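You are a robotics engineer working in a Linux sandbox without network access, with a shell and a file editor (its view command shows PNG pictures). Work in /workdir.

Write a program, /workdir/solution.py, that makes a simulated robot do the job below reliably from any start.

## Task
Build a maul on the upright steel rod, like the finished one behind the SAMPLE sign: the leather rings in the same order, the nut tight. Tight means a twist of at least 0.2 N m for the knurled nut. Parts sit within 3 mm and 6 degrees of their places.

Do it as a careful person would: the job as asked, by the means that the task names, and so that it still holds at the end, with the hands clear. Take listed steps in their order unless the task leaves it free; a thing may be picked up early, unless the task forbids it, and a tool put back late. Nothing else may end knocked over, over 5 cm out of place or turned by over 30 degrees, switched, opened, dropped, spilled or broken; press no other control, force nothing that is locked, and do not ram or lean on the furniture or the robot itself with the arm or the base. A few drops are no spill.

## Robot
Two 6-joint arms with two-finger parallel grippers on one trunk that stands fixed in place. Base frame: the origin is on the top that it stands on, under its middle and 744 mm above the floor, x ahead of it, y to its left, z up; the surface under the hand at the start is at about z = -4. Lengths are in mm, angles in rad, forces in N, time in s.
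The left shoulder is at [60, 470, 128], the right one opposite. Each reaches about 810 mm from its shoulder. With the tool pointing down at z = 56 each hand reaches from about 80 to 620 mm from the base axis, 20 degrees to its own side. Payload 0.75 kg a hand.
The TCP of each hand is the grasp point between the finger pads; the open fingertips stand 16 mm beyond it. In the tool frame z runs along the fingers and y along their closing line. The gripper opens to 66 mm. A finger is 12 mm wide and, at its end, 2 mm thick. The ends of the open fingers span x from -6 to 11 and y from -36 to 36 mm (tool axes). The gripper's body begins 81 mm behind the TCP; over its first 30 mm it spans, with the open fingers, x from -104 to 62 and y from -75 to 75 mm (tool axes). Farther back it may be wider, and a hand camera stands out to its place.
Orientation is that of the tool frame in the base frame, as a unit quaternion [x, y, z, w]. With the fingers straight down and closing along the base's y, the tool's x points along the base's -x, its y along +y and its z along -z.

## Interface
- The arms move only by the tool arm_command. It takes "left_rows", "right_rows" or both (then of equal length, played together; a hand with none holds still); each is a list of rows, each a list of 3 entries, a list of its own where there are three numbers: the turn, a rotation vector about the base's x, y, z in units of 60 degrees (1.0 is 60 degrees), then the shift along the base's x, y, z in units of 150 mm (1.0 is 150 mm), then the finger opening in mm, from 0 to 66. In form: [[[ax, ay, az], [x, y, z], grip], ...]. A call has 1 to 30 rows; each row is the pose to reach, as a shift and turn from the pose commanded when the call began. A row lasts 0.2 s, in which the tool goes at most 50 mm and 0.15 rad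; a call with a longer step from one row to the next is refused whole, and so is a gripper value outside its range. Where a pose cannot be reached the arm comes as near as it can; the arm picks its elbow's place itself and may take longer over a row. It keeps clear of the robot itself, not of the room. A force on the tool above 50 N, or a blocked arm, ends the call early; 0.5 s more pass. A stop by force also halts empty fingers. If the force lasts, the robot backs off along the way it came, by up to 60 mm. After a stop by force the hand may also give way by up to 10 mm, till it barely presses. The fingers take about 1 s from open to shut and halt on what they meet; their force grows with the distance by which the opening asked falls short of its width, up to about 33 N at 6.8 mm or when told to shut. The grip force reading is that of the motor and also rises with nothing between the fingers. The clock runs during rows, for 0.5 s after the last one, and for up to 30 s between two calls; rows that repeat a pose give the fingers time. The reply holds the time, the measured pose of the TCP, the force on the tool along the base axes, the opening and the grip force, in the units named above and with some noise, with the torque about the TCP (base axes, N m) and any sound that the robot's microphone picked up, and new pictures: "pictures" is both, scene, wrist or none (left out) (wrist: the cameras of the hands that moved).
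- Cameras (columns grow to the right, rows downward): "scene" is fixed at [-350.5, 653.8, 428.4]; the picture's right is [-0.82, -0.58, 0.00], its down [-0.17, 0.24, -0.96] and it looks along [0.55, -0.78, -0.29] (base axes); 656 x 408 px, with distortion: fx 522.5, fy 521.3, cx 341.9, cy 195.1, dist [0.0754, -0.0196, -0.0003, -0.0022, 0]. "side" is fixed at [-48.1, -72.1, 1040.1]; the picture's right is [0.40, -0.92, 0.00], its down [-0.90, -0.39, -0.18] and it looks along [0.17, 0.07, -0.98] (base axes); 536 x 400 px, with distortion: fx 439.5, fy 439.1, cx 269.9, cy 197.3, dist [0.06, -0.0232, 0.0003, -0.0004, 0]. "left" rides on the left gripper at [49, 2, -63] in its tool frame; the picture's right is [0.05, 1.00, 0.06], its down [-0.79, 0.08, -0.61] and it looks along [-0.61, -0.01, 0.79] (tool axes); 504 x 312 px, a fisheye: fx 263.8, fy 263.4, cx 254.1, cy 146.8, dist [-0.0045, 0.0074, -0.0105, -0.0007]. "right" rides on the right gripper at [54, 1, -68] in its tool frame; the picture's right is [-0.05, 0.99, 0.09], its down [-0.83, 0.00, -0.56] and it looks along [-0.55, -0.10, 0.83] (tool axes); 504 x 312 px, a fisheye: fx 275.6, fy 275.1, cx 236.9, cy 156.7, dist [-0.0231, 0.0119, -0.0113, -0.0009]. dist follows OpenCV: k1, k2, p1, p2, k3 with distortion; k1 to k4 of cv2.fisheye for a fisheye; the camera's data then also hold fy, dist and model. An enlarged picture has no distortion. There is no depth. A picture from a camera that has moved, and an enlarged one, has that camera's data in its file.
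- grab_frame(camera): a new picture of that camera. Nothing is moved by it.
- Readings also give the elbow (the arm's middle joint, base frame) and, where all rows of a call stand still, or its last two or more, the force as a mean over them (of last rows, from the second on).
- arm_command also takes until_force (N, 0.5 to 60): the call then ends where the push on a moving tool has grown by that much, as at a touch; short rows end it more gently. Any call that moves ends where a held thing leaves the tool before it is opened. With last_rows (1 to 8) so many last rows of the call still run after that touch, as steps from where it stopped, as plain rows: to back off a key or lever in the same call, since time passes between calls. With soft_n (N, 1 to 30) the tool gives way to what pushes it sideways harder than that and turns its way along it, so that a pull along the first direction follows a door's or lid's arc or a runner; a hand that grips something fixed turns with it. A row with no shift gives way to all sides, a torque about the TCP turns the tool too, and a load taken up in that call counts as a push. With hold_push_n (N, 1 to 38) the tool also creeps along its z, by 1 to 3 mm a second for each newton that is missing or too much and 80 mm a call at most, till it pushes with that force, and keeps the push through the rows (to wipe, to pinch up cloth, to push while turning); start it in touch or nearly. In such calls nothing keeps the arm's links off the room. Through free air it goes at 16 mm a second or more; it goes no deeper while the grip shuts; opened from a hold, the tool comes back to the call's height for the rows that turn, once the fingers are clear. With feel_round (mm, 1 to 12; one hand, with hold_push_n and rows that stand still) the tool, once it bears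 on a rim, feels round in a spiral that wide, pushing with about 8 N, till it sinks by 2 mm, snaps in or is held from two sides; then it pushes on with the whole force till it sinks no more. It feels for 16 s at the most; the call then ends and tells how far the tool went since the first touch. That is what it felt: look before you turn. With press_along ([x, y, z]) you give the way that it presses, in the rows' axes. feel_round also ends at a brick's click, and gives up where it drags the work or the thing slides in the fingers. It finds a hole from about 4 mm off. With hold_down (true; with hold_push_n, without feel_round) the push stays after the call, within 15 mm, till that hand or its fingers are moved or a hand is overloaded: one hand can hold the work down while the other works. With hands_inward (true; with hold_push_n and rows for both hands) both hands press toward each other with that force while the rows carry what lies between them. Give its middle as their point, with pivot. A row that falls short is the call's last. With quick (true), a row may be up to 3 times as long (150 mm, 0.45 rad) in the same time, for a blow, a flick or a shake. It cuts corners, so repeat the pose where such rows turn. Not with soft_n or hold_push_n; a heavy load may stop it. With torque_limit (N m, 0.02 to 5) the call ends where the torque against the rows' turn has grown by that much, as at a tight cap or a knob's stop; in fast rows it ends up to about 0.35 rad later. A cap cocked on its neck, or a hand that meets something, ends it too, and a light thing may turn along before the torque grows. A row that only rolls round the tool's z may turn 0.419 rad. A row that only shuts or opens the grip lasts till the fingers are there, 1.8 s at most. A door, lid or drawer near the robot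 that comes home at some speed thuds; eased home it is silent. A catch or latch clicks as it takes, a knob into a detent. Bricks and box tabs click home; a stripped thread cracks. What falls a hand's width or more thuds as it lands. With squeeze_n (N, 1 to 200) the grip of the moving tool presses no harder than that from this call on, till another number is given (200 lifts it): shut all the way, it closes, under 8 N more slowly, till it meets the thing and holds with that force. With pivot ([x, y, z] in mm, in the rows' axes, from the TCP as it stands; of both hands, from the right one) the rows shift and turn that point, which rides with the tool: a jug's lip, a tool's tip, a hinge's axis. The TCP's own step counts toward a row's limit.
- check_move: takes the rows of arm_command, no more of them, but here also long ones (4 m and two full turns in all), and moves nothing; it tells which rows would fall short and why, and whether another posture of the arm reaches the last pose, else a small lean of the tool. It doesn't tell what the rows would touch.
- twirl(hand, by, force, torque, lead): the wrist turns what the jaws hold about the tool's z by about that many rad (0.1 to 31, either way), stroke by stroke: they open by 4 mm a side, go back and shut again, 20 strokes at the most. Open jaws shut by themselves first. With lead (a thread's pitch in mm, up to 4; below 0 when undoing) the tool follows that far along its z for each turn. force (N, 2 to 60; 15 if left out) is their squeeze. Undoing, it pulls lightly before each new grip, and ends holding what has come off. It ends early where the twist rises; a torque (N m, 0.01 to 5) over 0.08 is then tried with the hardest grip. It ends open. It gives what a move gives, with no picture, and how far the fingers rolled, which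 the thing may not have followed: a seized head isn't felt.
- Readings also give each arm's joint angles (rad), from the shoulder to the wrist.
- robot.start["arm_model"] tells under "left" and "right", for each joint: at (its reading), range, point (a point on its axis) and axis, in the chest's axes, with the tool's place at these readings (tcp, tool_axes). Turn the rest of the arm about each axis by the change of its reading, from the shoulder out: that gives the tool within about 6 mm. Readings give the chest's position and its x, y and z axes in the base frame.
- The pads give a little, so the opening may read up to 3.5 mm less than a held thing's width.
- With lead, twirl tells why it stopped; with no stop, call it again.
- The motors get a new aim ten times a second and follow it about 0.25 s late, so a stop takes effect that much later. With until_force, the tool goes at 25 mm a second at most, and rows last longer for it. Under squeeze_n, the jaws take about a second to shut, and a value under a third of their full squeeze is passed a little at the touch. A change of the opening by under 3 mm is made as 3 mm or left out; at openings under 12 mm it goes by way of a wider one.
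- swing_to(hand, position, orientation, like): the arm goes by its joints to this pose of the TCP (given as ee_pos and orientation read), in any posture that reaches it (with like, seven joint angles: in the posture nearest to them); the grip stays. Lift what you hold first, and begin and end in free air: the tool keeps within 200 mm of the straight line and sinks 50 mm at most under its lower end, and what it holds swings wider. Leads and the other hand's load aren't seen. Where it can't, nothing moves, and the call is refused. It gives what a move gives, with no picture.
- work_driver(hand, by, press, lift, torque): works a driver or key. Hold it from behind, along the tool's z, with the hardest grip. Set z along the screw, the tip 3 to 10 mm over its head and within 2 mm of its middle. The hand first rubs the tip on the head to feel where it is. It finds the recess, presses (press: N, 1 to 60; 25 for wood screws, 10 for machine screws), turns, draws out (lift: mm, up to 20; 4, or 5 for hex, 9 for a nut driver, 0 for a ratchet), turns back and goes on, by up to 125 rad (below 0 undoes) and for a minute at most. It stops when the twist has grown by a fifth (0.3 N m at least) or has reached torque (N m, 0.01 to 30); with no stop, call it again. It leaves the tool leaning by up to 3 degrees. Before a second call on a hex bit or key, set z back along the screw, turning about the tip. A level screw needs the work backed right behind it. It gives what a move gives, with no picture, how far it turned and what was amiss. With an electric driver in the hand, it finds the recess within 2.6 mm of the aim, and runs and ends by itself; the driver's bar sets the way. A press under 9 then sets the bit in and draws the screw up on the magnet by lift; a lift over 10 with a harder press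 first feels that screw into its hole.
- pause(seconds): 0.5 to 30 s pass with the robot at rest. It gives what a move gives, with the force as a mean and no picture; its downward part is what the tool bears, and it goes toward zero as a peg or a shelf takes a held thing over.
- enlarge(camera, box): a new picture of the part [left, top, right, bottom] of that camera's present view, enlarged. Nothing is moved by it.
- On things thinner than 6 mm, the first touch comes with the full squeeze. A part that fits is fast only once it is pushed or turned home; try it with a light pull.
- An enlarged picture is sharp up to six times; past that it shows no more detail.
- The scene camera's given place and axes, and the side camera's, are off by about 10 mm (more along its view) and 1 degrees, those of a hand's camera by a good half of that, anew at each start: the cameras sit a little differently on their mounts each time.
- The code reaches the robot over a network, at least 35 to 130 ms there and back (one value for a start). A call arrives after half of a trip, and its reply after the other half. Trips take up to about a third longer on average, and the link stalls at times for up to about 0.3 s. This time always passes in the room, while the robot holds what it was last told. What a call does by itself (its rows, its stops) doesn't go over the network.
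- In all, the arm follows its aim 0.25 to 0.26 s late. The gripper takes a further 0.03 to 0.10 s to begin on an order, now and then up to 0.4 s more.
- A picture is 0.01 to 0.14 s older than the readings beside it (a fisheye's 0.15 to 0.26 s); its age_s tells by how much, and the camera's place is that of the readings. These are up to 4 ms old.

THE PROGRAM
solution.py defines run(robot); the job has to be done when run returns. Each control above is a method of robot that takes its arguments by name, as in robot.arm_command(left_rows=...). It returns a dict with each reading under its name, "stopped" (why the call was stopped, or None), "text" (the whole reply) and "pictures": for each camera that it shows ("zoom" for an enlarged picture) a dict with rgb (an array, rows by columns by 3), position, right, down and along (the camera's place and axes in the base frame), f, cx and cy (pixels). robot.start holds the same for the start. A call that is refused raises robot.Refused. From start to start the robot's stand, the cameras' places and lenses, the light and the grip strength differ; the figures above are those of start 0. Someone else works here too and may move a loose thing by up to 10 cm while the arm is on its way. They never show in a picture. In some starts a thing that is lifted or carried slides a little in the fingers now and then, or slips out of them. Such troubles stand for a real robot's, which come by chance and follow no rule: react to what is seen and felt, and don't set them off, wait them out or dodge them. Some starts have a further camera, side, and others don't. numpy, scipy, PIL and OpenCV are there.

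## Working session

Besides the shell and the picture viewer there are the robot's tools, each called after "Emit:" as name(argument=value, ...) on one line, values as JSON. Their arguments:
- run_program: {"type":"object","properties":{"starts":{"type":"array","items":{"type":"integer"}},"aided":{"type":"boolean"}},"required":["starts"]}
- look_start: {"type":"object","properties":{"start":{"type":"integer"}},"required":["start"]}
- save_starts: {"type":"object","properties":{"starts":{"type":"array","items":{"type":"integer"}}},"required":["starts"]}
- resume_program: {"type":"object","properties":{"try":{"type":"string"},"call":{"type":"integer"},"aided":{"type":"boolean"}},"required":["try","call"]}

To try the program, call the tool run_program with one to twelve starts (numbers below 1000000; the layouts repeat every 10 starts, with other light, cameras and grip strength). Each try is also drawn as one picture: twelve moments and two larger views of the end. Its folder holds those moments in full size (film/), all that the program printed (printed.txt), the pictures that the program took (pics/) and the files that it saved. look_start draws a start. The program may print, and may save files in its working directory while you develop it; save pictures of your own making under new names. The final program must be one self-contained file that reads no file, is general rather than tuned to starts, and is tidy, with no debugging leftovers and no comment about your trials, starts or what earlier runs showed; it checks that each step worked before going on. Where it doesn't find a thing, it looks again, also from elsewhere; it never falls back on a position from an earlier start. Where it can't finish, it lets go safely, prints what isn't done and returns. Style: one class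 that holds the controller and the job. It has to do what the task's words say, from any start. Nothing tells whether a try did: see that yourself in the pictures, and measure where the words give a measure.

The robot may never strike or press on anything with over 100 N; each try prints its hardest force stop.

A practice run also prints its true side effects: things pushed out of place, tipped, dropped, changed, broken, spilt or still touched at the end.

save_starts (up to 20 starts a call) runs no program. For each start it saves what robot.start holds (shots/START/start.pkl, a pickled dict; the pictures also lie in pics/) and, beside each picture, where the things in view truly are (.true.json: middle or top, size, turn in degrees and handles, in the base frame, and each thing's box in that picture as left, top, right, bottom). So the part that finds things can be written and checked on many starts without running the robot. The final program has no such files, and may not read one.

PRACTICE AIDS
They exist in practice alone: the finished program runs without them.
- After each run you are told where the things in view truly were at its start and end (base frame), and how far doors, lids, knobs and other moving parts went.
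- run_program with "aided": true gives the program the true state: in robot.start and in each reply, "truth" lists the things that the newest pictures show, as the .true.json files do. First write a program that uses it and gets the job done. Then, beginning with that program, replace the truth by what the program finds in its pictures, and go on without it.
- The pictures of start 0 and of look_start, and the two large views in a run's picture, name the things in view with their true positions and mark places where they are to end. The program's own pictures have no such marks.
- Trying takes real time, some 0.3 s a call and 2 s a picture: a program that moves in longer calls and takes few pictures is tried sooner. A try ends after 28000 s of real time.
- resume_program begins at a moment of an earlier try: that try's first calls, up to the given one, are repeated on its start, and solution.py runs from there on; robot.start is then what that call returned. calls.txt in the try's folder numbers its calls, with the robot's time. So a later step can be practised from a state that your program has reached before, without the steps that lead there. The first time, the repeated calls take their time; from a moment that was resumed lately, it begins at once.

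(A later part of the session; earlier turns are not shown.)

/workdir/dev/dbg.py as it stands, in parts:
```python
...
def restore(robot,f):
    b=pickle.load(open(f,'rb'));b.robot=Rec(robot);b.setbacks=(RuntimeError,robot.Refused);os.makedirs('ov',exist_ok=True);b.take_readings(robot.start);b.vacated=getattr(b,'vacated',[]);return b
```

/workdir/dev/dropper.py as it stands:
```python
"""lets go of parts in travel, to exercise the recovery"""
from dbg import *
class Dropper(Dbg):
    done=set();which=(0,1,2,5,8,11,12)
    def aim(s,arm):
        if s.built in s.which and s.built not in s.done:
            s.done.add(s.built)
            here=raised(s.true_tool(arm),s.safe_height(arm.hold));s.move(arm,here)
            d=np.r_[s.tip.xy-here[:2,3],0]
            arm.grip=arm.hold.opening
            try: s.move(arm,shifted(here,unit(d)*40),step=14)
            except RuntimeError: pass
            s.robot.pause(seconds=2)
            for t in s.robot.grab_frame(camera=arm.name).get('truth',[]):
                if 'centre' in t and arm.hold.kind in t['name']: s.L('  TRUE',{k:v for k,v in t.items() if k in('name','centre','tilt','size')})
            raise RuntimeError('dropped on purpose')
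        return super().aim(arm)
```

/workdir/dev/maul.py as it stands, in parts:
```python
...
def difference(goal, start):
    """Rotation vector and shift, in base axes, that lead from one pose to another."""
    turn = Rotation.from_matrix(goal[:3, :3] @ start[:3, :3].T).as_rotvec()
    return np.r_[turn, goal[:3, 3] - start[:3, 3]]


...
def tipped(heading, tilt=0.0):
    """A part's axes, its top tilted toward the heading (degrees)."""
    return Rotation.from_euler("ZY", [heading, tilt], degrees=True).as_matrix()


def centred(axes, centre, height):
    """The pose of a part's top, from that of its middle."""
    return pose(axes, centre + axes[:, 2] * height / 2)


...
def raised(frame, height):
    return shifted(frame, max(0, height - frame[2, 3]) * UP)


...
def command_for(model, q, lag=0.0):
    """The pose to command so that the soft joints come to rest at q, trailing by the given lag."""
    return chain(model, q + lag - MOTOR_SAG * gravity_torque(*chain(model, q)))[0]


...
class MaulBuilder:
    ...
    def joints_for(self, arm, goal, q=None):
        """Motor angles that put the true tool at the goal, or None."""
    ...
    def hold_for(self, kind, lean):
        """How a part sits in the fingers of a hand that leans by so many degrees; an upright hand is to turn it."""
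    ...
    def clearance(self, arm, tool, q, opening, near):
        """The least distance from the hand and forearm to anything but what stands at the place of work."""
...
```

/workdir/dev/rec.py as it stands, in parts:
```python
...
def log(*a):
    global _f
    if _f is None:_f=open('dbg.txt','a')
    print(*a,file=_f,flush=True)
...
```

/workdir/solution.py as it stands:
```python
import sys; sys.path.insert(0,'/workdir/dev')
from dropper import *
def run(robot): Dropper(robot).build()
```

Emit:
run_program(starts=[101,103,120,127,129,132], aided=true)

```text
start 101: the program ran to its end; ended at 967 s after 868 calls; force stops 0; side effects: maul head was dropped, not set down; maul pommel was dropped, not set down; maul collar was dropped, not set down; maul nut was dropped, not set down; picture: runs/026_start101/film.png
truly, at the start (base frame, mm): maul head middle [179.0, -224.0, 45.0], turned -32.0 degrees; brass collar middle [124.0, -179.0, 16.0], turned 166.0 degrees; black leather ring middle [179.0, 191.0, 14.0], turned 114.0 degrees; tan leather ring middle [183.0, 255.0, 14.0], turned -137.0 degrees; undyed leather ring middle [323.0, 232.0, 14.0], turned 64.0 degrees; undyed leather ring middle [299.0, 95.0, 14.0], turned 161.0 degrees; tan leather ring middle [255.0, 228.0, 14.0], turned -89.0 degrees; black leather ring middle [156.0, 131.0, 14.0], turned 118.0 degrees; tan leather ring middle [255.0, 154.0, 14.0], turned -61.0 degrees; tan leather ring middle [230.0, 93.0, 14.0], turned 69.0 degrees; black leather ring middle [305.0, 144.0, 14.0], turned 46.0 degrees; steel pommel middle [138.0, -98.0, 13.0], turned -163.0 degrees; knurled nut middle [181.0, -136.0, 16.0], turned 31.0 degrees; finished maul middle [309.0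, -86.0, 124.0], turned -101.0 degrees; maul rod middle [160.0, 8.0, 123.0], turned -101.0 degrees; maul job board middle [234.0, -6.0, 15.0], turned -101.0 degrees
truly, at the end (base frame, mm): maul head middle [160.0, 8.0, 54.0], turned -26.0 degrees; brass collar middle [160.0, 8.0, 100.0], turned 169.0 degrees; black leather ring middle [160.0, 8.0, 172.0], turned 104.0 degrees; tan leather ring middle [160.0, 8.0, 125.0], turned -144.0 degrees; undyed leather ring middle [160.0, 8.0, 137.0], turned 9.0 degrees; undyed leather ring middle [160.0, 8.0, 149.0], turned -179.0 degrees; tan leather ring middle [160.0, 8.0, 161.0], turned -106.0 degrees; black leather ring middle [160.0, 8.0, 113.0], turned 126.0 degrees; tan leather ring middle [160.0, 8.0, 196.0], turned -93.0 degrees; tan leather ring middle [161.0, 7.0, 184.0], turned 66.0 degrees; black leather ring middle [160.0, 7.0, 208.0], turned 30.0 degrees; steel pommel middle [160.0, 7.0, 218.0], turned -148.0 degrees; knurled nut middle [160.0, 8.0, 231.0], turned -15.0 degrees; blue flannel middle [288.0, 432.0, 18.0], its own corners [[334.0, 416.0, -1.0], [271.0, 357.0, 7.0], [187.0, 400.0, 0.0], [316.0, 527.0, -1.0]], 23% lying open; finished maul middle [309.0, -86.0, 124.0], turned -101.0 degrees; granite stamping slab middle [388.0, -532.0, 23.0], turned -94.0 degrees
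Setback: dropped on purpose.
Setback: dropped on purpose.
Setback: dropped on purpose.
Setback: dropped on purpose.
Setback: dropped on purpose.
Setback: dropped on purpose.
Setback: dropped on purpose.
The maul is built and its nut is tight.

start 103: the program ran to its end; ended at 895 s after 1976 calls; force stops 0; side effects: none; picture: runs/026_start103/film.png
truly, at the start (base frame, mm): maul head middle [222.0, -178.0, 44.0], turned -96.0 degrees; brass collar middle [130.0, -121.0, 14.0], turned -27.0 degrees; black leather ring middle [269.0, 222.0, 12.0], turned 160.0 degrees; tan leather ring middle [342.0, 258.0, 12.0], turned -105.0 degrees; undyed leather ring middle [339.0, 202.0, 12.0], turned 125.0 degrees; undyed leather ring middle [218.0, 230.0, 12.0], turned -64.0 degrees; tan leather ring middle [332.0, 142.0, 12.0], turned -156.0 degrees; black leather ring middle [269.0, 308.0, 12.0], turned 108.0 degrees; tan leather ring middle [201.0, 302.0, 12.0], turned -112.0 degrees; tan leather ring middle [190.0, 166.0, 12.0], turned -57.0 degrees; black leather ring middle [270.0, 169.0, 12.0], turned 50.0 degrees; steel pommel middle [156.0, -53.0, 11.0], turned -151.0 degrees; knurled nut middle [230.0, -56.0, 14.0], turned -168.0 degrees; finished maul middle [343.0, -30.0, 123.0], turned -100.0 degrees; maul rod middle [193.0, 62.0, 121.0], turned -100.0 degrees; maul job board middle [267.0, 49.0, 13.0], turned -100.0 degrees
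truly, at the end (base frame, mm): maul head middle [303.0, -319.0, 24.0], turned -28.0 degrees; brass collar middle [130.0, -121.0, 14.0], turned -27.0 degrees; black leather ring middle [269.0, 222.0, 12.0], turned 160.0 degrees; tan leather ring middle [342.0, 258.0, 12.0], turned -105.0 degrees; undyed leather ring middle [339.0, 202.0, 12.0], turned 125.0 degrees; undyed leather ring middle [218.0, 230.0, 12.0], turned -64.0 degrees; tan leather ring middle [332.0, 142.0, 12.0], turned -156.0 degrees; black leather ring middle [269.0, 308.0, 12.0], turned 108.0 degrees; tan leather ring middle [201.0, 302.0, 12.0], turned -112.0 degrees; tan leather ring middle [190.0, 166.0, 12.0], turned -57.0 degrees; black leather ring middle [270.0, 169.0, 12.0], turned 50.0 degrees; steel pommel middle [156.0, -53.0, 11.0], turned -151.0 degrees; knurled nut middle [230.0, -56.0, 14.0], turned -168.0 degrees; blue flannel middle [318.0, 488.0, 17.0], its own corners [[364.0, 472.0, -3.0], [301.0, 412.0, 5.0], [216.0, 455.0, -1.0], [344.0, 583.0, -3.0]], 23% lying open; maul rod middle [193.0, 62.0, 121.0], turned -100.0 degrees; granite stamping slab middle [435.0, -481.0, 22.0], turned -96.0 degrees
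Setback: dropped on purpose.
Setback: a head was not found.
Setback: a head was not found.
Setback: a head was not found.
Setback: the head is no longer where it was.
Not done: 13 parts are missing on the rod, and the nut is not known to be tight.

start 120: the program ran to its end; ended at 291 s after 392 calls; force stops 0; side effects: maul head was dropped, not set down; picture: runs/026_start120/film.png
truly, at the start (base frame, mm): maul head middle [141.0, -193.0, 42.0], turned 124.0 degrees; brass collar middle [56.0, -152.0, 13.0], turned -1.0 degrees; black leather ring middle [208.0, 119.0, 11.0], turned -89.0 degrees; tan leather ring middle [281.0, 106.0, 11.0], turned 172.0 degrees; undyed leather ring middle [307.0, 233.0, 11.0], turned -13.0 degrees; undyed leather ring middle [154.0, 214.0, 11.0], turned 173.0 degrees; tan leather ring middle [225.0, 258.0, 11.0], turned 93.0 degrees; black leather ring middle [140.0, 129.0, 11.0], turned -125.0 degrees; tan leather ring middle [174.0, 271.0, 11.0], turned 37.0 degrees; tan leather ring middle [230.0, 171.0, 11.0], turned 113.0 degrees; black leather ring middle [296.0, 172.0, 11.0], turned -70.0 degrees; steel pommel middle [82.0, -81.0, 10.0], turned -57.0 degrees; knurled nut middle [142.0, -120.0, 13.0], turned 61.0 degrees; finished maul middle [274.0, -76.0, 120.0], turned -105.0 degrees; maul rod middle [134.0, 27.0, 118.0], turned -105.0 degrees; maul job board middle [206.0, 7.0, 12.0], turned -105.0 degrees
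truly, at the end (base frame, mm): maul head middle [149.0, -261.0, 32.0], turned -165.0 degrees; brass collar middle [56.0, -152.0, 13.0], turned -1.0 degrees; black leather ring middle [208.0, 119.0, 11.0], turned -89.0 degrees; tan leather ring middle [281.0, 106.0, 11.0], turned 172.0 degrees; undyed leather ring middle [307.0, 233.0, 11.0], turned -13.0 degrees; undyed leather ring middle [154.0, 214.0, 11.0], turned 173.0 degrees; tan leather ring middle [225.0, 258.0, 11.0], turned 93.0 degrees; black leather ring middle [140.0, 129.0, 11.0], turned -125.0 degrees; tan leather ring middle [174.0, 271.0, 11.0], turned 37.0 degrees; tan leather ring middle [230.0, 171.0, 11.0], turned 113.0 degrees; black leather ring middle [296.0, 172.0, 11.0], turned -70.0 degrees; steel pommel middle [82.0, -81.0, 10.0], turned -57.0 degrees; knurled nut middle [142.0, -120.0, 13.0], turned 61.0 degrees; blue flannel middle [293.0, 441.0, 16.0], its own corners [[337.0, 421.0, -4.0], [269.0, 367.0, 4.0], [189.0, 416.0, -2.0], [327.0, 534.0, -4.0]], 23% lying open; granite stamping slab middle [331.0, -534.0, 21.0], turned -98.0 degrees; finished maul middle [274.0, -76.0, 120.0], turned -105.0 degrees
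Setback: dropped on purpose.
Setback: something is in the right hand's way.
Setback: something is in the right hand's way.
Setback: something is in the right hand's way.
Setback: something is in the right hand's way.
Not done: 13 parts are missing on the rod, and the nut is not known to be tight.

start 127: the program ran to its end; ended at 925 s after 899 calls; force stops 0; side effects: maul pommel was dropped, not set down; maul collar was dropped, not set down; maul head was dropped, not set down; maul nut was dropped, not set down; picture: runs/026_start127/film.png
truly, at the start (base frame, mm): maul head middle [242.0, -164.0, 39.0], turned 62.0 degrees; brass collar middle [147.0, -128.0, 10.0], turned 119.0 degrees; black leather ring middle [269.0, 206.0, 8.0], turned 38.0 degrees; tan leather ring middle [209.0, 316.0, 8.0], turned 146.0 degrees; undyed leather ring middle [205.0, 170.0, 8.0], turned 100.0 degrees; undyed leather ring middle [268.0, 305.0, 8.0], turned 47.0 degrees; tan leather ring middle [363.0, 283.0, 8.0], turned 177.0 degrees; black leather ring middle [333.0, 133.0, 8.0], turned -10.0 degrees; tan leather ring middle [340.0, 225.0, 8.0], turned -7.0 degrees; tan leather ring middle [197.0, 253.0, 8.0], turned -140.0 degrees; black leather ring middle [258.0, 158.0, 8.0], turned 38.0 degrees; steel pommel middle [150.0, -38.0, 7.0], turned -170.0 degrees; knurled nut middle [219.0, -73.0, 10.0], turned 166.0 degrees; granite stamping slab middle [456.0, -461.0, 17.0], turned -111.0 degrees; maul rod middle [195.0, 66.0, 116.0], turned -100.0 degrees; blue flannel middle [320.0, 492.0, 12.0], its own corners [[366.0, 476.0, -7.0], [303.0, 416.0, 1.0], [219.0, 459.0, -5.0], [347.0, 587.0, -7.0]], 23% lying open
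truly, at the end (base frame, mm): maul head middle [195.0, 67.0, 48.0], turned 77.0 degrees; brass collar middle [195.0, 66.0, 93.0], turned 148.0 degrees; black leather ring middle [195.0, 66.0, 166.0], turned 49.0 degrees; tan leather ring middle [195.0, 67.0, 154.0], turned 161.0 degrees; undyed leather ring middle [195.0, 66.0, 142.0], turned 22.0 degrees; undyed leather ring middle [196.0, 66.0, 130.0], turned -5.0 degrees; tan leather ring middle [195.0, 66.0, 119.0], turned 161.0 degrees; black leather ring middle [195.0, 67.0, 107.0], turned -49.0 degrees; tan leather ring middle [196.0, 66.0, 177.0], turned -12.0 degrees; tan leather ring middle [195.0, 66.0, 189.0], turned -132.0 degrees; black leather ring middle [195.0, 66.0, 201.0], turned 49.0 degrees; steel pommel middle [195.0, 66.0, 211.0], turned -168.0 degrees; knurled nut middle [195.0, 66.0, 224.0], turned 129.0 degrees; blue flannel middle [320.0, 492.0, 12.0], its own corners [[366.0, 476.0, -7.0], [303.0, 416.0, 1.0], [219.0, 459.0, -5.0], [347.0, 587.0, -7.0]], 23% lying open; maul rod middle [195.0, 66.0, 116.0], turned -103.0 degrees; granite stamping slab middle [456.0, -461.0, 17.0], turned -111.0 degrees
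Setback: dropped on purpose.
Setback: dropped on purpose.
Setback: dropped on purpose.
Setback: dropped on purpose.
Setback: dropped on purpose.
Setback: dropped on purpose.
Setback: dropped on purpose.
The maul is built and its nut is tight.

start 129: the program ran to its end; ended at 944 s after 894 calls; force stops 0; side effects: maul collar was dropped, not set down; maul pommel was dropped, not set down; maul head was dropped, not set down; picture: runs/026_start129/film.png
truly, at the start (base frame, mm): maul head middle [163.0, -272.0, 35.0], turned 85.0 degrees; brass collar middle [93.0, -241.0, 10.0], turned 23.0 degrees; black leather ring middle [221.0, 50.0, 8.0], turned -17.0 degrees; tan leather ring middle [285.0, 111.0, 8.0], turned 114.0 degrees; undyed leather ring middle [144.0, 56.0, 8.0], turned -114.0 degrees; undyed leather ring middle [127.0, -8.0, 8.0], turned 106.0 degrees; tan leather ring middle [178.0, 123.0, 8.0], turned -167.0 degrees; black leather ring middle [262.0, -19.0, 8.0], turned -145.0 degrees; tan leather ring middle [276.0, 48.0, 8.0], turned 152.0 degrees; tan leather ring middle [207.0, -1.0, 8.0], turned 5.0 degrees; black leather ring middle [228.0, 105.0, 8.0], turned -71.0 degrees; steel pommel middle [82.0, -168.0, 7.0], turned -139.0 degrees; knurled nut middle [154.0, -204.0, 10.0], turned -36.0 degrees; finished maul middle [259.0, -165.0, 104.0], turned -104.0 degrees; glue bottle middle [353.0, -375.0, 82.0], turned 158.0 degrees; maul rod middle [134.0, -76.0, 103.0], turned -104.0 degrees
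truly, at the end (base frame, mm): maul head middle [134.0, -76.0, 43.0], turned 95.0 degrees; brass collar middle [134.0, -76.0, 82.0], turned 35.0 degrees; black leather ring middle [134.0, -76.0, 95.0], turned -38.0 degrees; tan leather ring middle [134.0, -76.0, 105.0], turned 81.0 degrees; undyed leather ring middle [134.0, -76.0, 115.0], turned -125.0 degrees; undyed leather ring middle [134.0, -76.0, 125.0], turned 149.0 degrees; tan leather ring middle [134.0, -76.0, 136.0], turned 158.0 degrees; black leather ring middle [133.0, -75.0, 177.0], turned -173.0 degrees; tan leather ring middle [134.0, -76.0, 166.0], turned 121.0 degrees; tan leather ring middle [134.0, -76.0, 156.0], turned -15.0 degrees; black leather ring middle [134.0, -76.0, 146.0], turned -76.0 degrees; steel pommel middle [133.0, -75.0, 186.0], turned 175.0 degrees; knurled nut middle [134.0, -76.0, 197.0], turned 52.0 degrees; glue bottle middle [353.0, -375.0, 82.0], turned 158.0 degrees; finished maul middle [259.0, -165.0, 104.0], turned -104.0 degrees; blue flannel middle [275.0, 344.0, 14.0], its own corners [[320.0, 325.0, -5.0], [253.0, 269.0, 3.0], [172.0, 317.0, -3.0], [308.0, 437.0, -5.0]], 23% lying open
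Setback: dropped on purpose.
Setback: dropped on purpose.
Setback: dropped on purpose.
Setback: dropped on purpose.
Setback: dropped on purpose.
Setback: dropped on purpose.
Setback: dropped on purpose.
The maul is built and its nut is tight.

start 132: the program ran to its end; ended at 189 s after 393 calls; force stops 0; side effects: maul head is still touched; picture: runs/026_start132/film.png
truly, at the start (base frame, mm): maul head middle [156.0, -271.0, 34.0], turned -123.0 degrees; brass collar middle [83.0, -237.0, 8.0], turned -144.0 degrees; black leather ring middle [156.0, 29.0, 6.0], turned 125.0 degrees; tan leather ring middle [207.0, 17.0, 6.0], turned 59.0 degrees; undyed leather ring middle [237.0, 134.0, 6.0], turned -137.0 degrees; undyed leather ring middle [274.0, 50.0, 6.0], turned 46.0 degrees; tan leather ring middle [291.0, 90.0, 6.0], turned 23.0 degrees; black leather ring middle [164.0, 81.0, 6.0], turned 48.0 degrees; tan leather ring middle [216.0, 87.0, 6.0], turned 59.0 degrees; tan leather ring middle [273.0, -9.0, 6.0], turned -79.0 degrees; black leather ring middle [170.0, 134.0, 6.0], turned -43.0 degrees; steel pommel middle [99.0, -187.0, 5.0], turned 142.0 degrees; knurled nut middle [168.0, -173.0, 8.0], turned 100.0 degrees; finished maul middle [275.0, -162.0, 103.0], turned -102.0 degrees; blue flannel middle [273.0, 347.0, 12.0], its own corners [[319.0, 330.0, -8.0], [254.0, 272.0, 1.0], [171.0, 317.0, -6.0], [303.0, 442.0, -8.0]], 23% lying open; maul rod middle [145.0, -77.0, 102.0], turned -102.0 degrees
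truly, at the end (base frame, mm): maul head middle [101.0, -344.0, 24.0], turned 87.0 degrees; brass collar middle [81.0, -236.0, 8.0], turned -144.0 degrees; black leather ring middle [156.0, 29.0, 6.0], turned 125.0 degrees; tan leather ring middle [207.0, 17.0, 6.0], turned 59.0 degrees; undyed leather ring middle [238.0, 135.0, 6.0], turned -137.0 degrees; undyed leather ring middle [274.0, 50.0, 6.0], turned 46.0 degrees; tan leather ring middle [291.0, 90.0, 6.0], turned 23.0 degrees; black leather ring middle [165.0, 81.0, 6.0], turned 48.0 degrees; tan leather ring middle [216.0, 87.0, 6.0], turned 59.0 degrees; tan leather ring middle [273.0, -9.0, 6.0], turned -79.0 degrees; black leather ring middle [170.0, 134.0, 6.0], turned -43.0 degrees; steel pommel middle [99.0, -187.0, 5.0], turned 142.0 degrees; knurled nut middle [168.0, -173.0, 8.0], turned 100.0 degrees; blue flannel middle [273.0, 347.0, 12.0], its own corners [[319.0, 330.0, -8.0], [254.0, 272.0, 1.0], [171.0, 317.0, -6.0], [303.0, 442.0, -8.0]], 23% lying open; finished maul middle [275.0, -162.0, 103.0], turned -102.0 degrees; maul rod middle [145.0, -76.0, 102.0], turned -102.0 degrees
Setback: dropped on purpose.
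Setback: no hand can get at the fallen head.
Setback: no hand can get at the fallen head.
Setback: no hand can get at the fallen head.
Setback: no hand can get at the fallen head.
Not done: 13 parts are missing on the rod, and the nut is not known to be tight.
```

```bash
cd /workdir; for s in 120 132 103; do echo == $s; awk '/STEP add_part/{f=1} f' runs/026_start$s/dbg.txt | grep -v "scan \|fallen head none" | cut -c1-210 | head -42; done
```

```text
== 120
[263 161] STEP add_part 0 attempt 0 real 329
[263 161] plan 0 head [ 133.56 -193.19] ('right', 75, 82, 'lean 30 merit 17.9') 0.6s
[266 169]  sight pick head OK d [ 2.01 -0.19 -0.24] sup 0.94 seen 0.89 score 0.63 tilt 0.2
[267 171]  settle 1 [ 0.82 -0.74 -0.74] F [-1.  -1.6  0.7]
[268 171]  sight pick head OK d [ 0.21 -0.36  0.23] sup 0.97 seen 0.85 score 0.57 tilt 0.3
[269 172]  settle 1 [0.11 0.05 0.21] F [-0.4  0.5  2.4]
[270 172]  sight pick head OK d [0.1  0.09 0.3 ] sup 0.98 seen 0.85 score 0.42 tilt 0.2
[273 176]  sight measure_hold head OK d [ 0.12 -0.1   0.71] sup 1.00 seen 0.73 score 0.38 tilt 0.6
[273 176]  hold [-6.37 -0.14 -0.27] change deg [ 0.02 -0.28 -0.01] mm [-0.29 -0.14 -0.65] open 52.4 w 53.0
[275 180] TEXT heard: thud
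[277 182]   TRUE {'name': 'maul head', 'centre': [149.0, -261.0, 32.0], 'size': [57.0, 57.0, 74.0], 'tilt': 93}
[277 182] SETBACK RuntimeError('dropped on purpose') ['f', 'add_part', 'thread', 'aim']
[279 185] STEP add_part 0 attempt 1 real 362
[299 187] fallen head FOUND 6.9s | 1.07 0.62/0.98/1.00 [ 143. -262.   34.] [ 0.19 -0.98 -0.04] 1.07+ 1.06+ 0.93+ 0.91+ 0.63- 0.63- 0.63- 0.63-
[299 187] plan_turn right lean 58 merit 11.9 to [ 133.56 -193.19   80.25] [0. 0. 1.]
[302 202]  sight pick head OK d [ 0.4   0.35 -2.49] sup 1.00 seen 0.73 score 0.48 tilt 93.0
[303 204]  settle 1 [-0.23 -0.04 -0.02] F [0.  0.2 1.6]
[304 204]  sight pick head OK d [0.26 0.03 0.23] sup 1.00 seen 0.71 score 0.47 tilt 93.0
[305 205] TEXT right hand out of reach, approached as far as the arm can: row 2 (row 2: the arm would meet the robot's body; short by 12.0 mm and 0.0 rad)
[306 206] TEXT right hand out of reach, approached as far as the arm can: row 2 (row 2: the arm would meet the robot's body; short by 5.0 mm and 0.0 rad)
[306 206] SETBACK RuntimeError("something is in the right hand's way") ['f', 'add_part', 'search', 'turn_up', 'pick', 'settle', 'settle']
[306 206] STEP add_part 0 attempt 2 real 397
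[327 213] fallen head FOUND 6.6s | 1.07 0.64/0.97/1.00 [ 143. -261.   33.] [ 0.19 -0.98 -0.04] 1.07+ 1.06+ 0.96+ 0.92+ 0.89+ 0.88+ 0.69- 0.64-
[327 213] plan_turn right lean 58 merit 11.9 to [ 133.56 -193.19   80.25] [0. 0. 1.]
[330 227]  sight pick head OK d [ 0.44 -0.02 -1.7 ] sup 1.00 seen 0.73 score 0.49 tilt 93.0
[331 229]  settle 1 [-0.62 -0.97 -0.53] F [ 0.9 -0.3  2.3]
[332 229]  sight pick head OK d [ 0.45 -0.02  0.03] sup 1.00 seen 0.71 score 0.47 tilt 93.0
[333 230] TEXT right hand out of reach, approached as far as the arm can: row 2 (row 2: the arm would meet the robot's body; short by 13.0 mm and 0.017 rad)
[334 231] TEXT right hand out of reach, approached as far as the arm can: row 2 (row 2: the arm would meet the robot's body; short by 5.0 mm and 0.0 rad)
[334 231] SETBACK RuntimeError("something is in the right hand's way") ['f', 'add_part', 'search', 'turn_up', 'pick', 'settle', 'settle']
[334 231] STEP add_part 0 attempt 3 real 437
[355 239] fallen head FOUND 6.9s | 1.09 0.65/0.98/1.00 [ 143. -261.   34.] [ 0.19 -0.98 -0.05] 1.09+ 1.06+ 0.94+ 0.91+ 0.67- 0.64+ 0.63- 0.62-
[355 239] plan_turn right lean 58 merit 11.9 to [ 133.56 -193.19   80.25] [0. 0. 1.]
[358 253]  sight pick head OK d [ 0.28  0.06 -2.24] sup 0.99 seen 0.74 score 0.49 tilt 93.0
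[359 255]  settle 1 [-0.39 -0.38  0.  ] F [0.5 0.  2.6]
[360 255]  sight pick head OK d [0.37 0.   0.25] sup 1.00 seen 0.71 score 0.47 tilt 92.9
[361 256] TEXT right hand out of reach, approached as far as the arm can: row 2 (row 2: the arm would meet the robot's body; short by 13.0 mm and 0.0 rad)
[362 257] TEXT right hand out of reach, approached as far as the arm can: row 2 (row 2: the arm would meet the robot's body; short by 5.0 mm and 0.0 rad)
[362 257] SETBACK RuntimeError("something is in the right hand's way") ['f', 'add_part', 'search', 'turn_up', 'pick', 'settle', 'settle']
[362 257] STEP add_part 0 attempt 4 real 476
[383 265] fallen head FOUND 7.1s | 1.07 0.64/0.97/1.00 [ 143. -261.   33.] [ 0.19 -0.98 -0.05] 1.07+ 1.05+ 0.93+ 0.90+ 0.63- 0.62- 0.59+ 0.59-
[383 265] plan_turn right lean 58 merit 11.9 to [ 133.56 -193.19   80.25] [0. 0. 1.]
== 132
[272 140] STEP add_part 0 attempt 0 real 321
[272 140] plan 0 head [ 150.82 -272.58] ('right', 65, 79, 'lean 30 merit 19.5') 0.7s
[275 148]  sight pick head OK d [-0.45 -0.11 -3.12] sup 0.98 seen 0.89 score 0.66 tilt 0.3
[276 149]  settle 1 [0.98 0.07 0.33] F [-0.8 -0.8  2.7]
[277 149]  sight pick head OK d [0.59 0.35 1.35] sup 0.98 seen 0.85 score 0.59 tilt 0.0
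[278 151]  settle 1 [1.04 0.4  0.22] F [ 0.5 -0.9  2.1]
[279 151]  sight pick head OK d [-0.05 -0.09 -0.17] sup 1.00 seen 0.91 score 0.54 tilt 0.0
[282 154]  sight measure_hold head OK d [0.1  0.25 1.04] sup 0.99 seen 0.79 score 0.52 tilt 0.4
[282 154]  hold [-5.76  0.01 -0.46] change deg [-0.03 -0.28  0.02] mm [-0.74  0.01 -0.77] open 46.7 w 47.6
[284 158] TEXT heard: thud
[286 160]   TRUE {'name': 'maul head', 'centre': [101.0, -344.0, 24.0], 'size': [51.0, 51.0, 66.0], 'tilt': 94}
[286 160] SETBACK RuntimeError('dropped on purpose') ['f', 'add_part', 'thread', 'aim']
[288 162] STEP add_part 0 attempt 1 real 359
[314 165] fallen head FOUND 9.6s | 0.96 0.68/0.75/1.00 [  97. -346.   24.] [-0.99  0.1  -0.06] 0.96+ 0.94+ 0.91+ 0.83- 0.80+ 0.77+ 0.77- 0.77-
[314 165] SETBACK RuntimeError('no hand can get at the fallen head') ['f', 'add_part', 'search', 'turn_up', 'plan_turn', 'plan_turn']
[314 165] STEP add_part 0 attempt 2 real 396
[340 171] fallen head FOUND 9.1s | 1.02 0.68/0.88/1.00 [  97. -346.   24.] [-0.99  0.1  -0.07] 1.02+ 0.99+ 0.99+ 0.96+ 0.86- 0.86- 0.83+ 0.78-
[340 171] SETBACK RuntimeError('no hand can get at the fallen head') ['f', 'add_part', 'search', 'turn_up', 'plan_turn', 'plan_turn']
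[340 171] STEP add_part 0 attempt 3 real 429
[366 177] fallen head FOUND 8.9s | 0.99 0.66/0.86/1.00 [  97. -345.   25.] [-0.99  0.1  -0.07] 0.99+ 0.98+ 0.96+ 0.92+ 0.85- 0.83- 0.83+ 0.81-
[366 177] SETBACK RuntimeError('no hand can get at the fallen head') ['f', 'add_part', 'search', 'turn_up', 'plan_turn', 'plan_turn']
[366 177] STEP add_part 0 attempt 4 real 462
[392 183] fallen head FOUND 9.5s | 0.99 0.66/0.85/1.00 [  97. -345.   25.] [-0.99  0.1  -0.07] 0.99+ 0.98+ 0.95+ 0.92+ 0.81- 0.81- 0.81- 0.80+
[392 183] SETBACK RuntimeError('no hand can get at the fallen head') ['f', 'add_part', 'search', 'turn_up', 'plan_turn', 'plan_turn']
[392 183] STEP clear_away 0 attempt 0 real 494
== 103
[251 138] STEP add_part 0 attempt 0 real 309
[251 138] plan 0 head [ 221.86 -177.98] ('right', 61, 76, 'lean 30 merit 17.6') 0.6s
[254 146]  sight pick head OK d [-0.31 -0.13  0.24] sup 0.96 seen 0.85 score 0.62 tilt 0.3
[255 148]  settle 1 [-1.57 -0.16 -0.18] F [-2.1 -3.5  0.1]
[256 148]  sight pick head OK d [-0.19  0.29  0.5 ] sup 0.97 seen 0.82 score 0.52 tilt 0.2
[257 149]  settle 1 [-0.21 -0.43  0.95] F [-0.8  0.2  1.2]
[258 149]  sight pick head OK d [ 0.19 -0.08  0.11] sup 0.99 seen 0.88 score 0.48 tilt 0.3
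[261 152]  sight measure_hold head OK d [-0.06 -0.07  0.36] sup 0.99 seen 0.72 score 0.44 tilt 0.4
[261 152]  hold [-6.11  0.02  1.03] change deg [-0.28 -0.03  0.16] mm [-0.1   0.02 -0.35] open 52.6 w 53.9
[263 156] TEXT heard: thud
[265 159]   TRUE {'name': 'maul head', 'centre': [303.0, -319.0, 24.0], 'size': [58.0, 58.0, 75.0], 'tilt': 92}
[265 159] SETBACK RuntimeError('dropped on purpose') ['f', 'add_part', 'thread', 'aim']
[267 161] STEP add_part 0 attempt 1 real 338
[693 331] SETBACK RuntimeError('a head was not found') ['f', 'add_part', 'search']
[693 331] STEP add_part 0 attempt 2 real 779
[1117 507] SETBACK RuntimeError('a head was not found') ['f', 'add_part', 'search']
[1117 507] STEP add_part 0 attempt 3 real 1173
[1543 686] SETBACK RuntimeError('a head was not found') ['f', 'add_part', 'search']
[1543 686] STEP add_part 0 attempt 4 real 1584
[1967 859] fallen head FOUND 6.0s | 0.95 0.61/0.95/0.86 [ 305. -318.   23.] [-0.44 -0.9  -0.04] 0.95+ 0.83+ 0.79+ 0.78+ 0.76- 0.74- 0.74- 0.73-
[1967 859] plan_turn right lean 50 merit 12.9 to [ 221.86 -177.98   80.25] [0. 0. 1.]
[1971 880]  sight pick head OK d [-0.69  1.5  -6.38] sup 0.89 seen 0.82 score 0.46 tilt 91.8
[1972 882]  settle 1 [-1.38  0.93 -1.81] F [ 0.1 -0.9  1.4]
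[1973 882]  sight pick head OK d [  0.31  -2.97 -10.77] sup 0.66 seen 0.69 score 0.41 tilt 92.9
[1973 882] SETBACK RuntimeError('the head is no longer where it was') ['f', 'add_part', 'search', 'turn_up', 'pick']
[1973 882] STEP clear_away 0 attempt 0 real 2051
```

```bash
cd /workdir; ls runs/026_start120/film | tail -4; python3 dev/mont.py 3 600 $(for s in 120 132 103; do ls runs/026_start$s/film/* | tail -1; done) $(for s in 120 132 103; do ls runs/026_start$s/film/* | tail -2 | head -1; done)
```

```text
08_182s.png
09_214s.png
10_253s.png
11_291s.png
```

View /tmp/m.png

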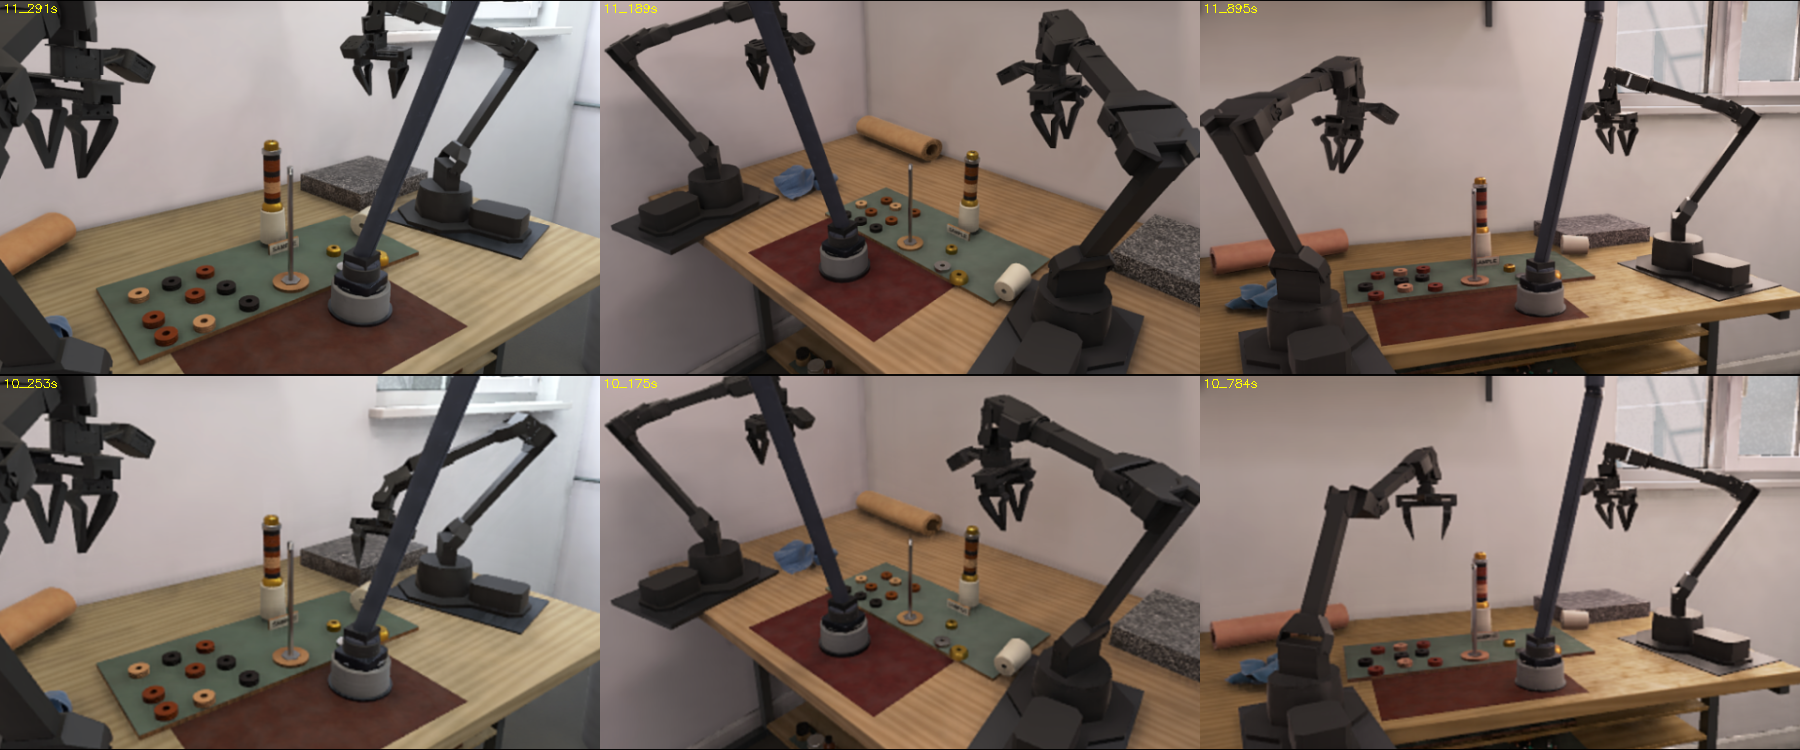

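```bash
cd /workdir; for f in runs/0{0[6-9],2[0-2],26}_*/dbg.txt; do awk -v f=$f '/\] plan /{p=$0} /STOPPED/ && !/torque|twist/{print substr(f,6,14), substr(p,1,60), "|", substr($0,1,150)}' $f; done; grep -c "\] plan " runs/0{0[6-9],2[0-2],26}_*/dbg.txt | tr '\n' ' ' | sed 's/runs\///g;s/\/dbg.txt//g'
```

```text
020_start43/db [522 314] plan 1 collar [ 129.92 -121.14] ('right', 64, 76,  | [532 328] STOPPED stopped in row 6 (right hand): the held thing left the tool; the commanded pose is now the measured one
021_start57/db [250 139] plan 0 head [ 238.04 -161.3 ] ('right', 60, 76, 'l | [261 157] STOPPED stopped in row 7 (right hand): the held thing left the tool; the commanded pose is now the measured one
021_start57/db [574 579] plan 11 pommel [146.39 -35.07] ('right', 64, 76, ' | [585 596] STOPPED stopped in row 6 (right hand): the held thing left the tool; the commanded pose is now the measured one
021_start57/db [621 634] plan 12 nut [212.92 -69.03] ('right', 54, 76, 'lea | [632 649] STOPPED stopped in row 6 (right hand): the held thing left the tool; the commanded pose is now the measured one
022_start104/d [578 597] plan 12 nut [ 169.09 -194.07] ('right', 38, 81, 'l | [589 612] STOPPED stopped in row 7 (right hand): the held thing left the tool; the commanded pose is now the measured one
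022_start106/d [266 163] plan 0 head [ 161.65 -284.74] ('right', 61, 79, 'l | [277 181] STOPPED stopped in row 11 (right hand): the held thing left the tool; the commanded pose is now the measured one
006_start3:0 006_start9:0 009_start21:0 009_start24:0 009_start25:0 009_start27:0 009_start28:0 009_start30:0 020_start43:14 020_start46:14 021_start50:13 021_start51:13 021_start52:13 021_start54:14 021_start55:13 021_start57:17 022_start100:13 022_start101:0 022_start102:13 022_start103:16 022_start104:14 022_start105:13 022_start106:1 022_start107:13 022_start108:13 022_start109:14 022_start114:13 022_start118:14 026_start101:20 026_start103:1 026_start120:1 026_start127:20 026_start129:20 026_start132:1 
```

```bash
cd /workdir; grep "fallen head" runs/026_start103/dbg.txt | grep -E "\[ *(29|30|31)[0-9]\. +-3" | cut -c1-170; python3 dev/mont.py 4 420 runs/026_start103/ov/1967_fallen.png runs/026_start103/ov/1971_pick_head.png runs/026_start103/ov/1973_pick_head.png runs/026_start132/ov/0340_fallen.png; grep -rh "check_move" runs/*/calls.txt | head -3;  grep -rl "check_move" runs/*/solution.py dev/* | head
```

```text
[658 315] fallen head none 6.3s | 0.82 0.46/1.00/1.00 [ 305. -318.   22.] [-0.44 -0.9  -0.04] 0.82+ 0.80+ 0.78- 0.76- 0.71- 0.69+ 0.68- 0.67-
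[674 322] fallen head none 6.0s | 0.74 0.39/0.99/0.79 [ 305. -318.   23.] [-0.44 -0.9  -0.04] 0.74+ 0.74+ 0.72- 0.71- 0.71+ 0.71+ 0.71- 0.70-
[693 331] fallen head none 6.3s | 0.89 0.62/0.67/0.85 [ 305. -317.   27.] [-0.44 -0.9  -0.01] 0.89+ 0.82+ 0.79+ 0.76- 0.76- 0.73- 0.73+ 0.72-
[1083 490] fallen head none 5.5s | 0.80 0.52/0.59/1.00 [ 302. -318.   33.] [0.45 0.89 0.01] 0.80+ 0.80+ 0.75+ 0.73+ 0.72+ 0.71- 0.67- 0.66-
[1099 497] fallen head none 5.5s | 0.75 0.40/0.99/0.81 [ 305. -318.   23.] [-0.44 -0.9  -0.03] 0.75+ 0.72- 0.72+ 0.72+ 0.72- 0.71+ 0.70- 0.70-
[1117 507] fallen head none 5.2s | 0.86 0.62/0.65/0.85 [ 305. -315.   36.] [-0.45 -0.89  0.05] 0.86+ 0.83+ 0.78+ 0.77- 0.77- 0.76+ 0.76+ 0.74-
[1508 670] fallen head none 5.9s | 0.87 0.52/0.99/1.00 [ 305. -318.   23.] [-0.44 -0.9  -0.04] 0.87+ 0.83+ 0.83+ 0.83- 0.77+ 0.73- 0.71+ 0.71-
[1524 677] fallen head none 6.0s | 0.75 0.40/0.98/0.81 [ 305. -318.   23.] [-0.44 -0.9  -0.04] 0.75+ 0.73+ 0.72+ 0.71- 0.71+ 0.71- 0.70- 0.69-
[1543 686] fallen head none 6.2s | 0.83 0.63/0.49/0.84 [ 304. -315.   33.] [-0.48 -0.88  0.04] 0.83+ 0.81+ 0.79+ 0.79+ 0.78+ 0.78- 0.77- 0.77-
[1932 844] fallen head none 6.7s | 0.81 0.45/1.00/1.00 [ 305. -318.   23.] [-0.44 -0.9  -0.04] 0.81+ 0.76+ 0.76- 0.73- 0.73- 0.73- 0.70- 0.67-
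[1948 851] fallen head none 6.2s | 0.74 0.39/0.99/0.79 [ 305. -318.   23.] [-0.44 -0.9  -0.04] 0.74+ 0.73+ 0.72+ 0.72- 0.72- 0.72- 0.71+ 0.71+
[1967 859] fallen head FOUND 6.0s | 0.95 0.61/0.95/0.86 [ 305. -318.   23.] [-0.44 -0.9  -0.04] 0.95+ 0.83+ 0.79+ 0.78+ 0.76- 0.74- 0.74- 0.73-
```

View /tmp/m.png

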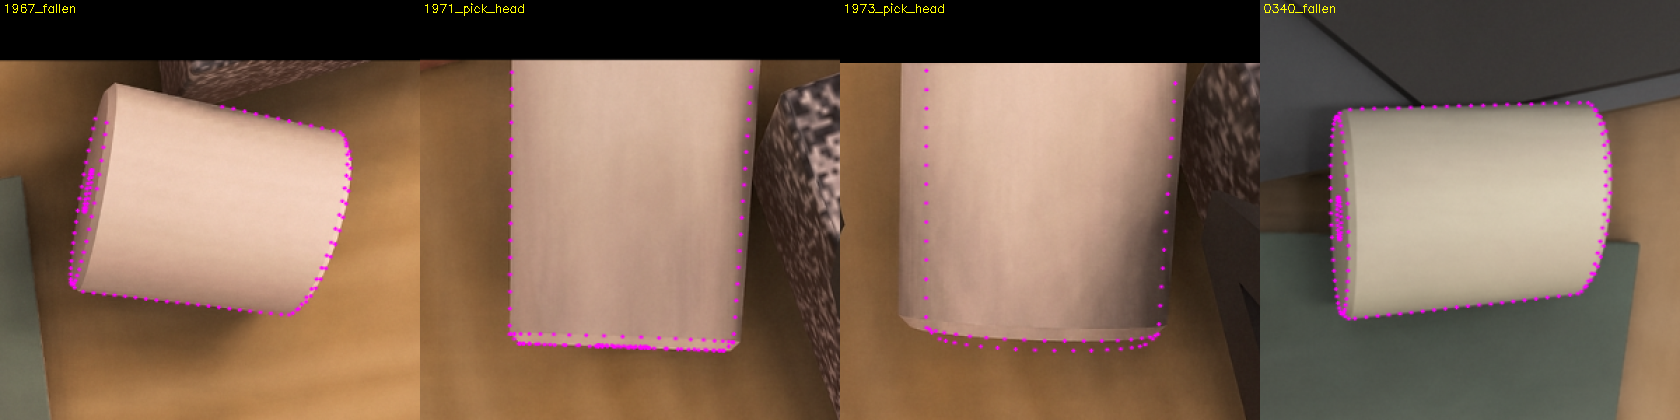

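```bash
cd /workdir; cat > solution.py <<'E'
import sys; sys.path.insert(0,'/workdir/dev')
from dbg import *
def run(robot):
    b=restore(robot,'/workdir/runs/026_start120/state_279.pkl');b.__class__=Dbg
    arm=b.arms[1];first=True
    for c,h in (([143,-261,33],-79),([97,-346,30],174),([97,-346,30],-6),([120,-300,33],-90),([200,-330,33],-150),([160,-330,33],0),([60,-280,33],-90),([100,-100,33],135),([100,-100,33],-45)):
        o=[]
        for lean in (42,50,58,66,74,90,110,130):
            hold=b.hold_for('head',lean);tool=centred(tipped(h,90),np.array(c,float),hold.height)@np.linalg.inv(hold.part)
            q=b.joints_for(arm,tool)
            if q is None: o.append('%d:noIK'%lean);continue
            cm=command_for(arm.model,q)
            rows=[[(s[:3]/np.radians(60)).tolist(),(s[3:]/150).tolist(),66.] for s in (difference(x,arm.command) for x in (raised(cm,280),cm))]
            r=robot.check_move(right_rows=rows)
            if c[0]==143 and lean in(42,90): log({k:v for k,v in r.items() if k!='pictures'})
            o.append('%d:%s/%.0f'%(lean,'X' if 'short by' in r['text'] else 'ok',b.clearance(arm,tool,q,66,np.array(c,float))))
        log(c,h,*o)
E
```

```text
(no output)
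```

Emit:
resume_program(try="026_start120", call=279)

```text
start 120: the program ran to its end; ended at 191 s after 61 calls; force stops 0; side effects: maul head was dropped, not set down; picture: runs/027_start120/film.png
truly, at the start (base frame, mm): maul head middle [141.0, -193.0, 42.0], turned 124.0 degrees; brass collar middle [56.0, -152.0, 13.0], turned -1.0 degrees; black leather ring middle [208.0, 119.0, 11.0], turned -89.0 degrees; tan leather ring middle [281.0, 106.0, 11.0], turned 172.0 degrees; undyed leather ring middle [307.0, 233.0, 11.0], turned -13.0 degrees; undyed leather ring middle [154.0, 214.0, 11.0], turned 173.0 degrees; tan leather ring middle [225.0, 258.0, 11.0], turned 93.0 degrees; black leather ring middle [140.0, 129.0, 11.0], turned -125.0 degrees; tan leather ring middle [174.0, 271.0, 11.0], turned 37.0 degrees; tan leather ring middle [230.0, 171.0, 11.0], turned 113.0 degrees; black leather ring middle [296.0, 172.0, 11.0], turned -70.0 degrees; steel pommel middle [82.0, -81.0, 10.0], turned -57.0 degrees; knurled nut middle [142.0, -120.0, 13.0], turned 61.0 degrees; finished maul middle [274.0, -76.0, 120.0], turned -105.0 degrees; maul rod middle [134.0, 27.0, 118.0], turned -105.0 degrees; maul job board middle [206.0, 7.0, 12.0], turned -105.0 degrees
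truly, at the end (base frame, mm): maul head middle [149.0, -261.0, 32.0], turned -165.0 degrees; brass collar middle [56.0, -152.0, 13.0], turned -1.0 degrees; black leather ring middle [208.0, 119.0, 11.0], turned -89.0 degrees; tan leather ring middle [281.0, 106.0, 11.0], turned 172.0 degrees; undyed leather ring middle [307.0, 233.0, 11.0], turned -13.0 degrees; undyed leather ring middle [154.0, 214.0, 11.0], turned 173.0 degrees; tan leather ring middle [225.0, 258.0, 11.0], turned 93.0 degrees; black leather ring middle [140.0, 129.0, 11.0], turned -125.0 degrees; tan leather ring middle [174.0, 271.0, 11.0], turned 37.0 degrees; tan leather ring middle [230.0, 171.0, 11.0], turned 113.0 degrees; black leather ring middle [296.0, 172.0, 11.0], turned -70.0 degrees; steel pommel middle [82.0, -81.0, 10.0], turned -57.0 degrees; knurled nut middle [142.0, -120.0, 13.0], turned 61.0 degrees; finished maul middle [274.0, -76.0, 120.0], turned -105.0 degrees; maul rod middle [134.0, 27.0, 118.0], turned -105.0 degrees; blue flannel middle [293.0, 441.0, 16.0], its own corners [[337.0, 421.0, -4.0], [269.0, 367.0, 4.0], [189.0, 416.0, -2.0], [327.0, 534.0, -4.0]], 23% lying open
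```

```bash
cd /workdir; cut -c1-900 $(ls -d runs/*_start120 | tail -1)/dbg.txt
```

```text
{'stopped': None, 'text': "right hand would fall short: row 2 (row 2: the arm would meet the robot's body; short by 58.0 mm and 0.0 rad; no clear posture reaches the last pose from here; it does with the tool turned by [-0.035, 0.175, 0.192] rad about the base axes)", 'right hand would fall short': "row 2 (row 2: the arm would meet the robot's body; short by 58.0 mm and 0.0 rad; no clear posture reaches the last pose from here; it does with the tool turned by [-0.035, 0.175, 0.192] rad about the base axes)"}
{'stopped': None, 'text': 'every row is in reach', 'every row is in reach': ''}
[143, -261, 33] -79 42:X/0 50:X/6 58:X/19 66:ok/26 74:ok/28 90:ok/42 110:ok/61 130:ok/45
[97, -346, 30] 174 42:X/-7 50:X/-14 58:X/-20 66:X/-23 74:X/-23 90:X/-23 110:X/-23 130:X/-11
[97, -346, 30] -6 42:X/9 50:X/13 58:X/7 66:X/-1 74:X/-10 90:X/-21 110:X/-23 130:X/-23
[120, -300, 33] -90 42:noIK 50:X/-36 58:X/-36 66:X/-36 74:X/-35 90:ok/-19 110:ok/15 130:X/46
[200, -330, 33] -150 42:noIK 50:X/-45 58:X/-45 66:X/-42 74:X/-33 90:ok/-7 110:ok/32 130:noIK
[160, -330, 33] 0 42:ok/12 50:ok/33 58:ok/53 66:ok/66 74:ok/57 90:ok/35 110:X/9 130:X/-5
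[60, -280, 33] -90 42:noIK 50:noIK 58:noIK 66:noIK 74:noIK 90:noIK 110:noIK 130:noIK
[100, -100, 33] 135 42:X/-50 50:X/-41 58:X/-31 66:X/-31 74:X/-31 90:ok/-9 110:ok/14 130:ok/12
[100, -100, 33] -45 42:ok/12 50:ok/15 58:ok/15 66:ok/15 74:ok/14 90:ok/14 110:ok/13 130:ok/-20
```

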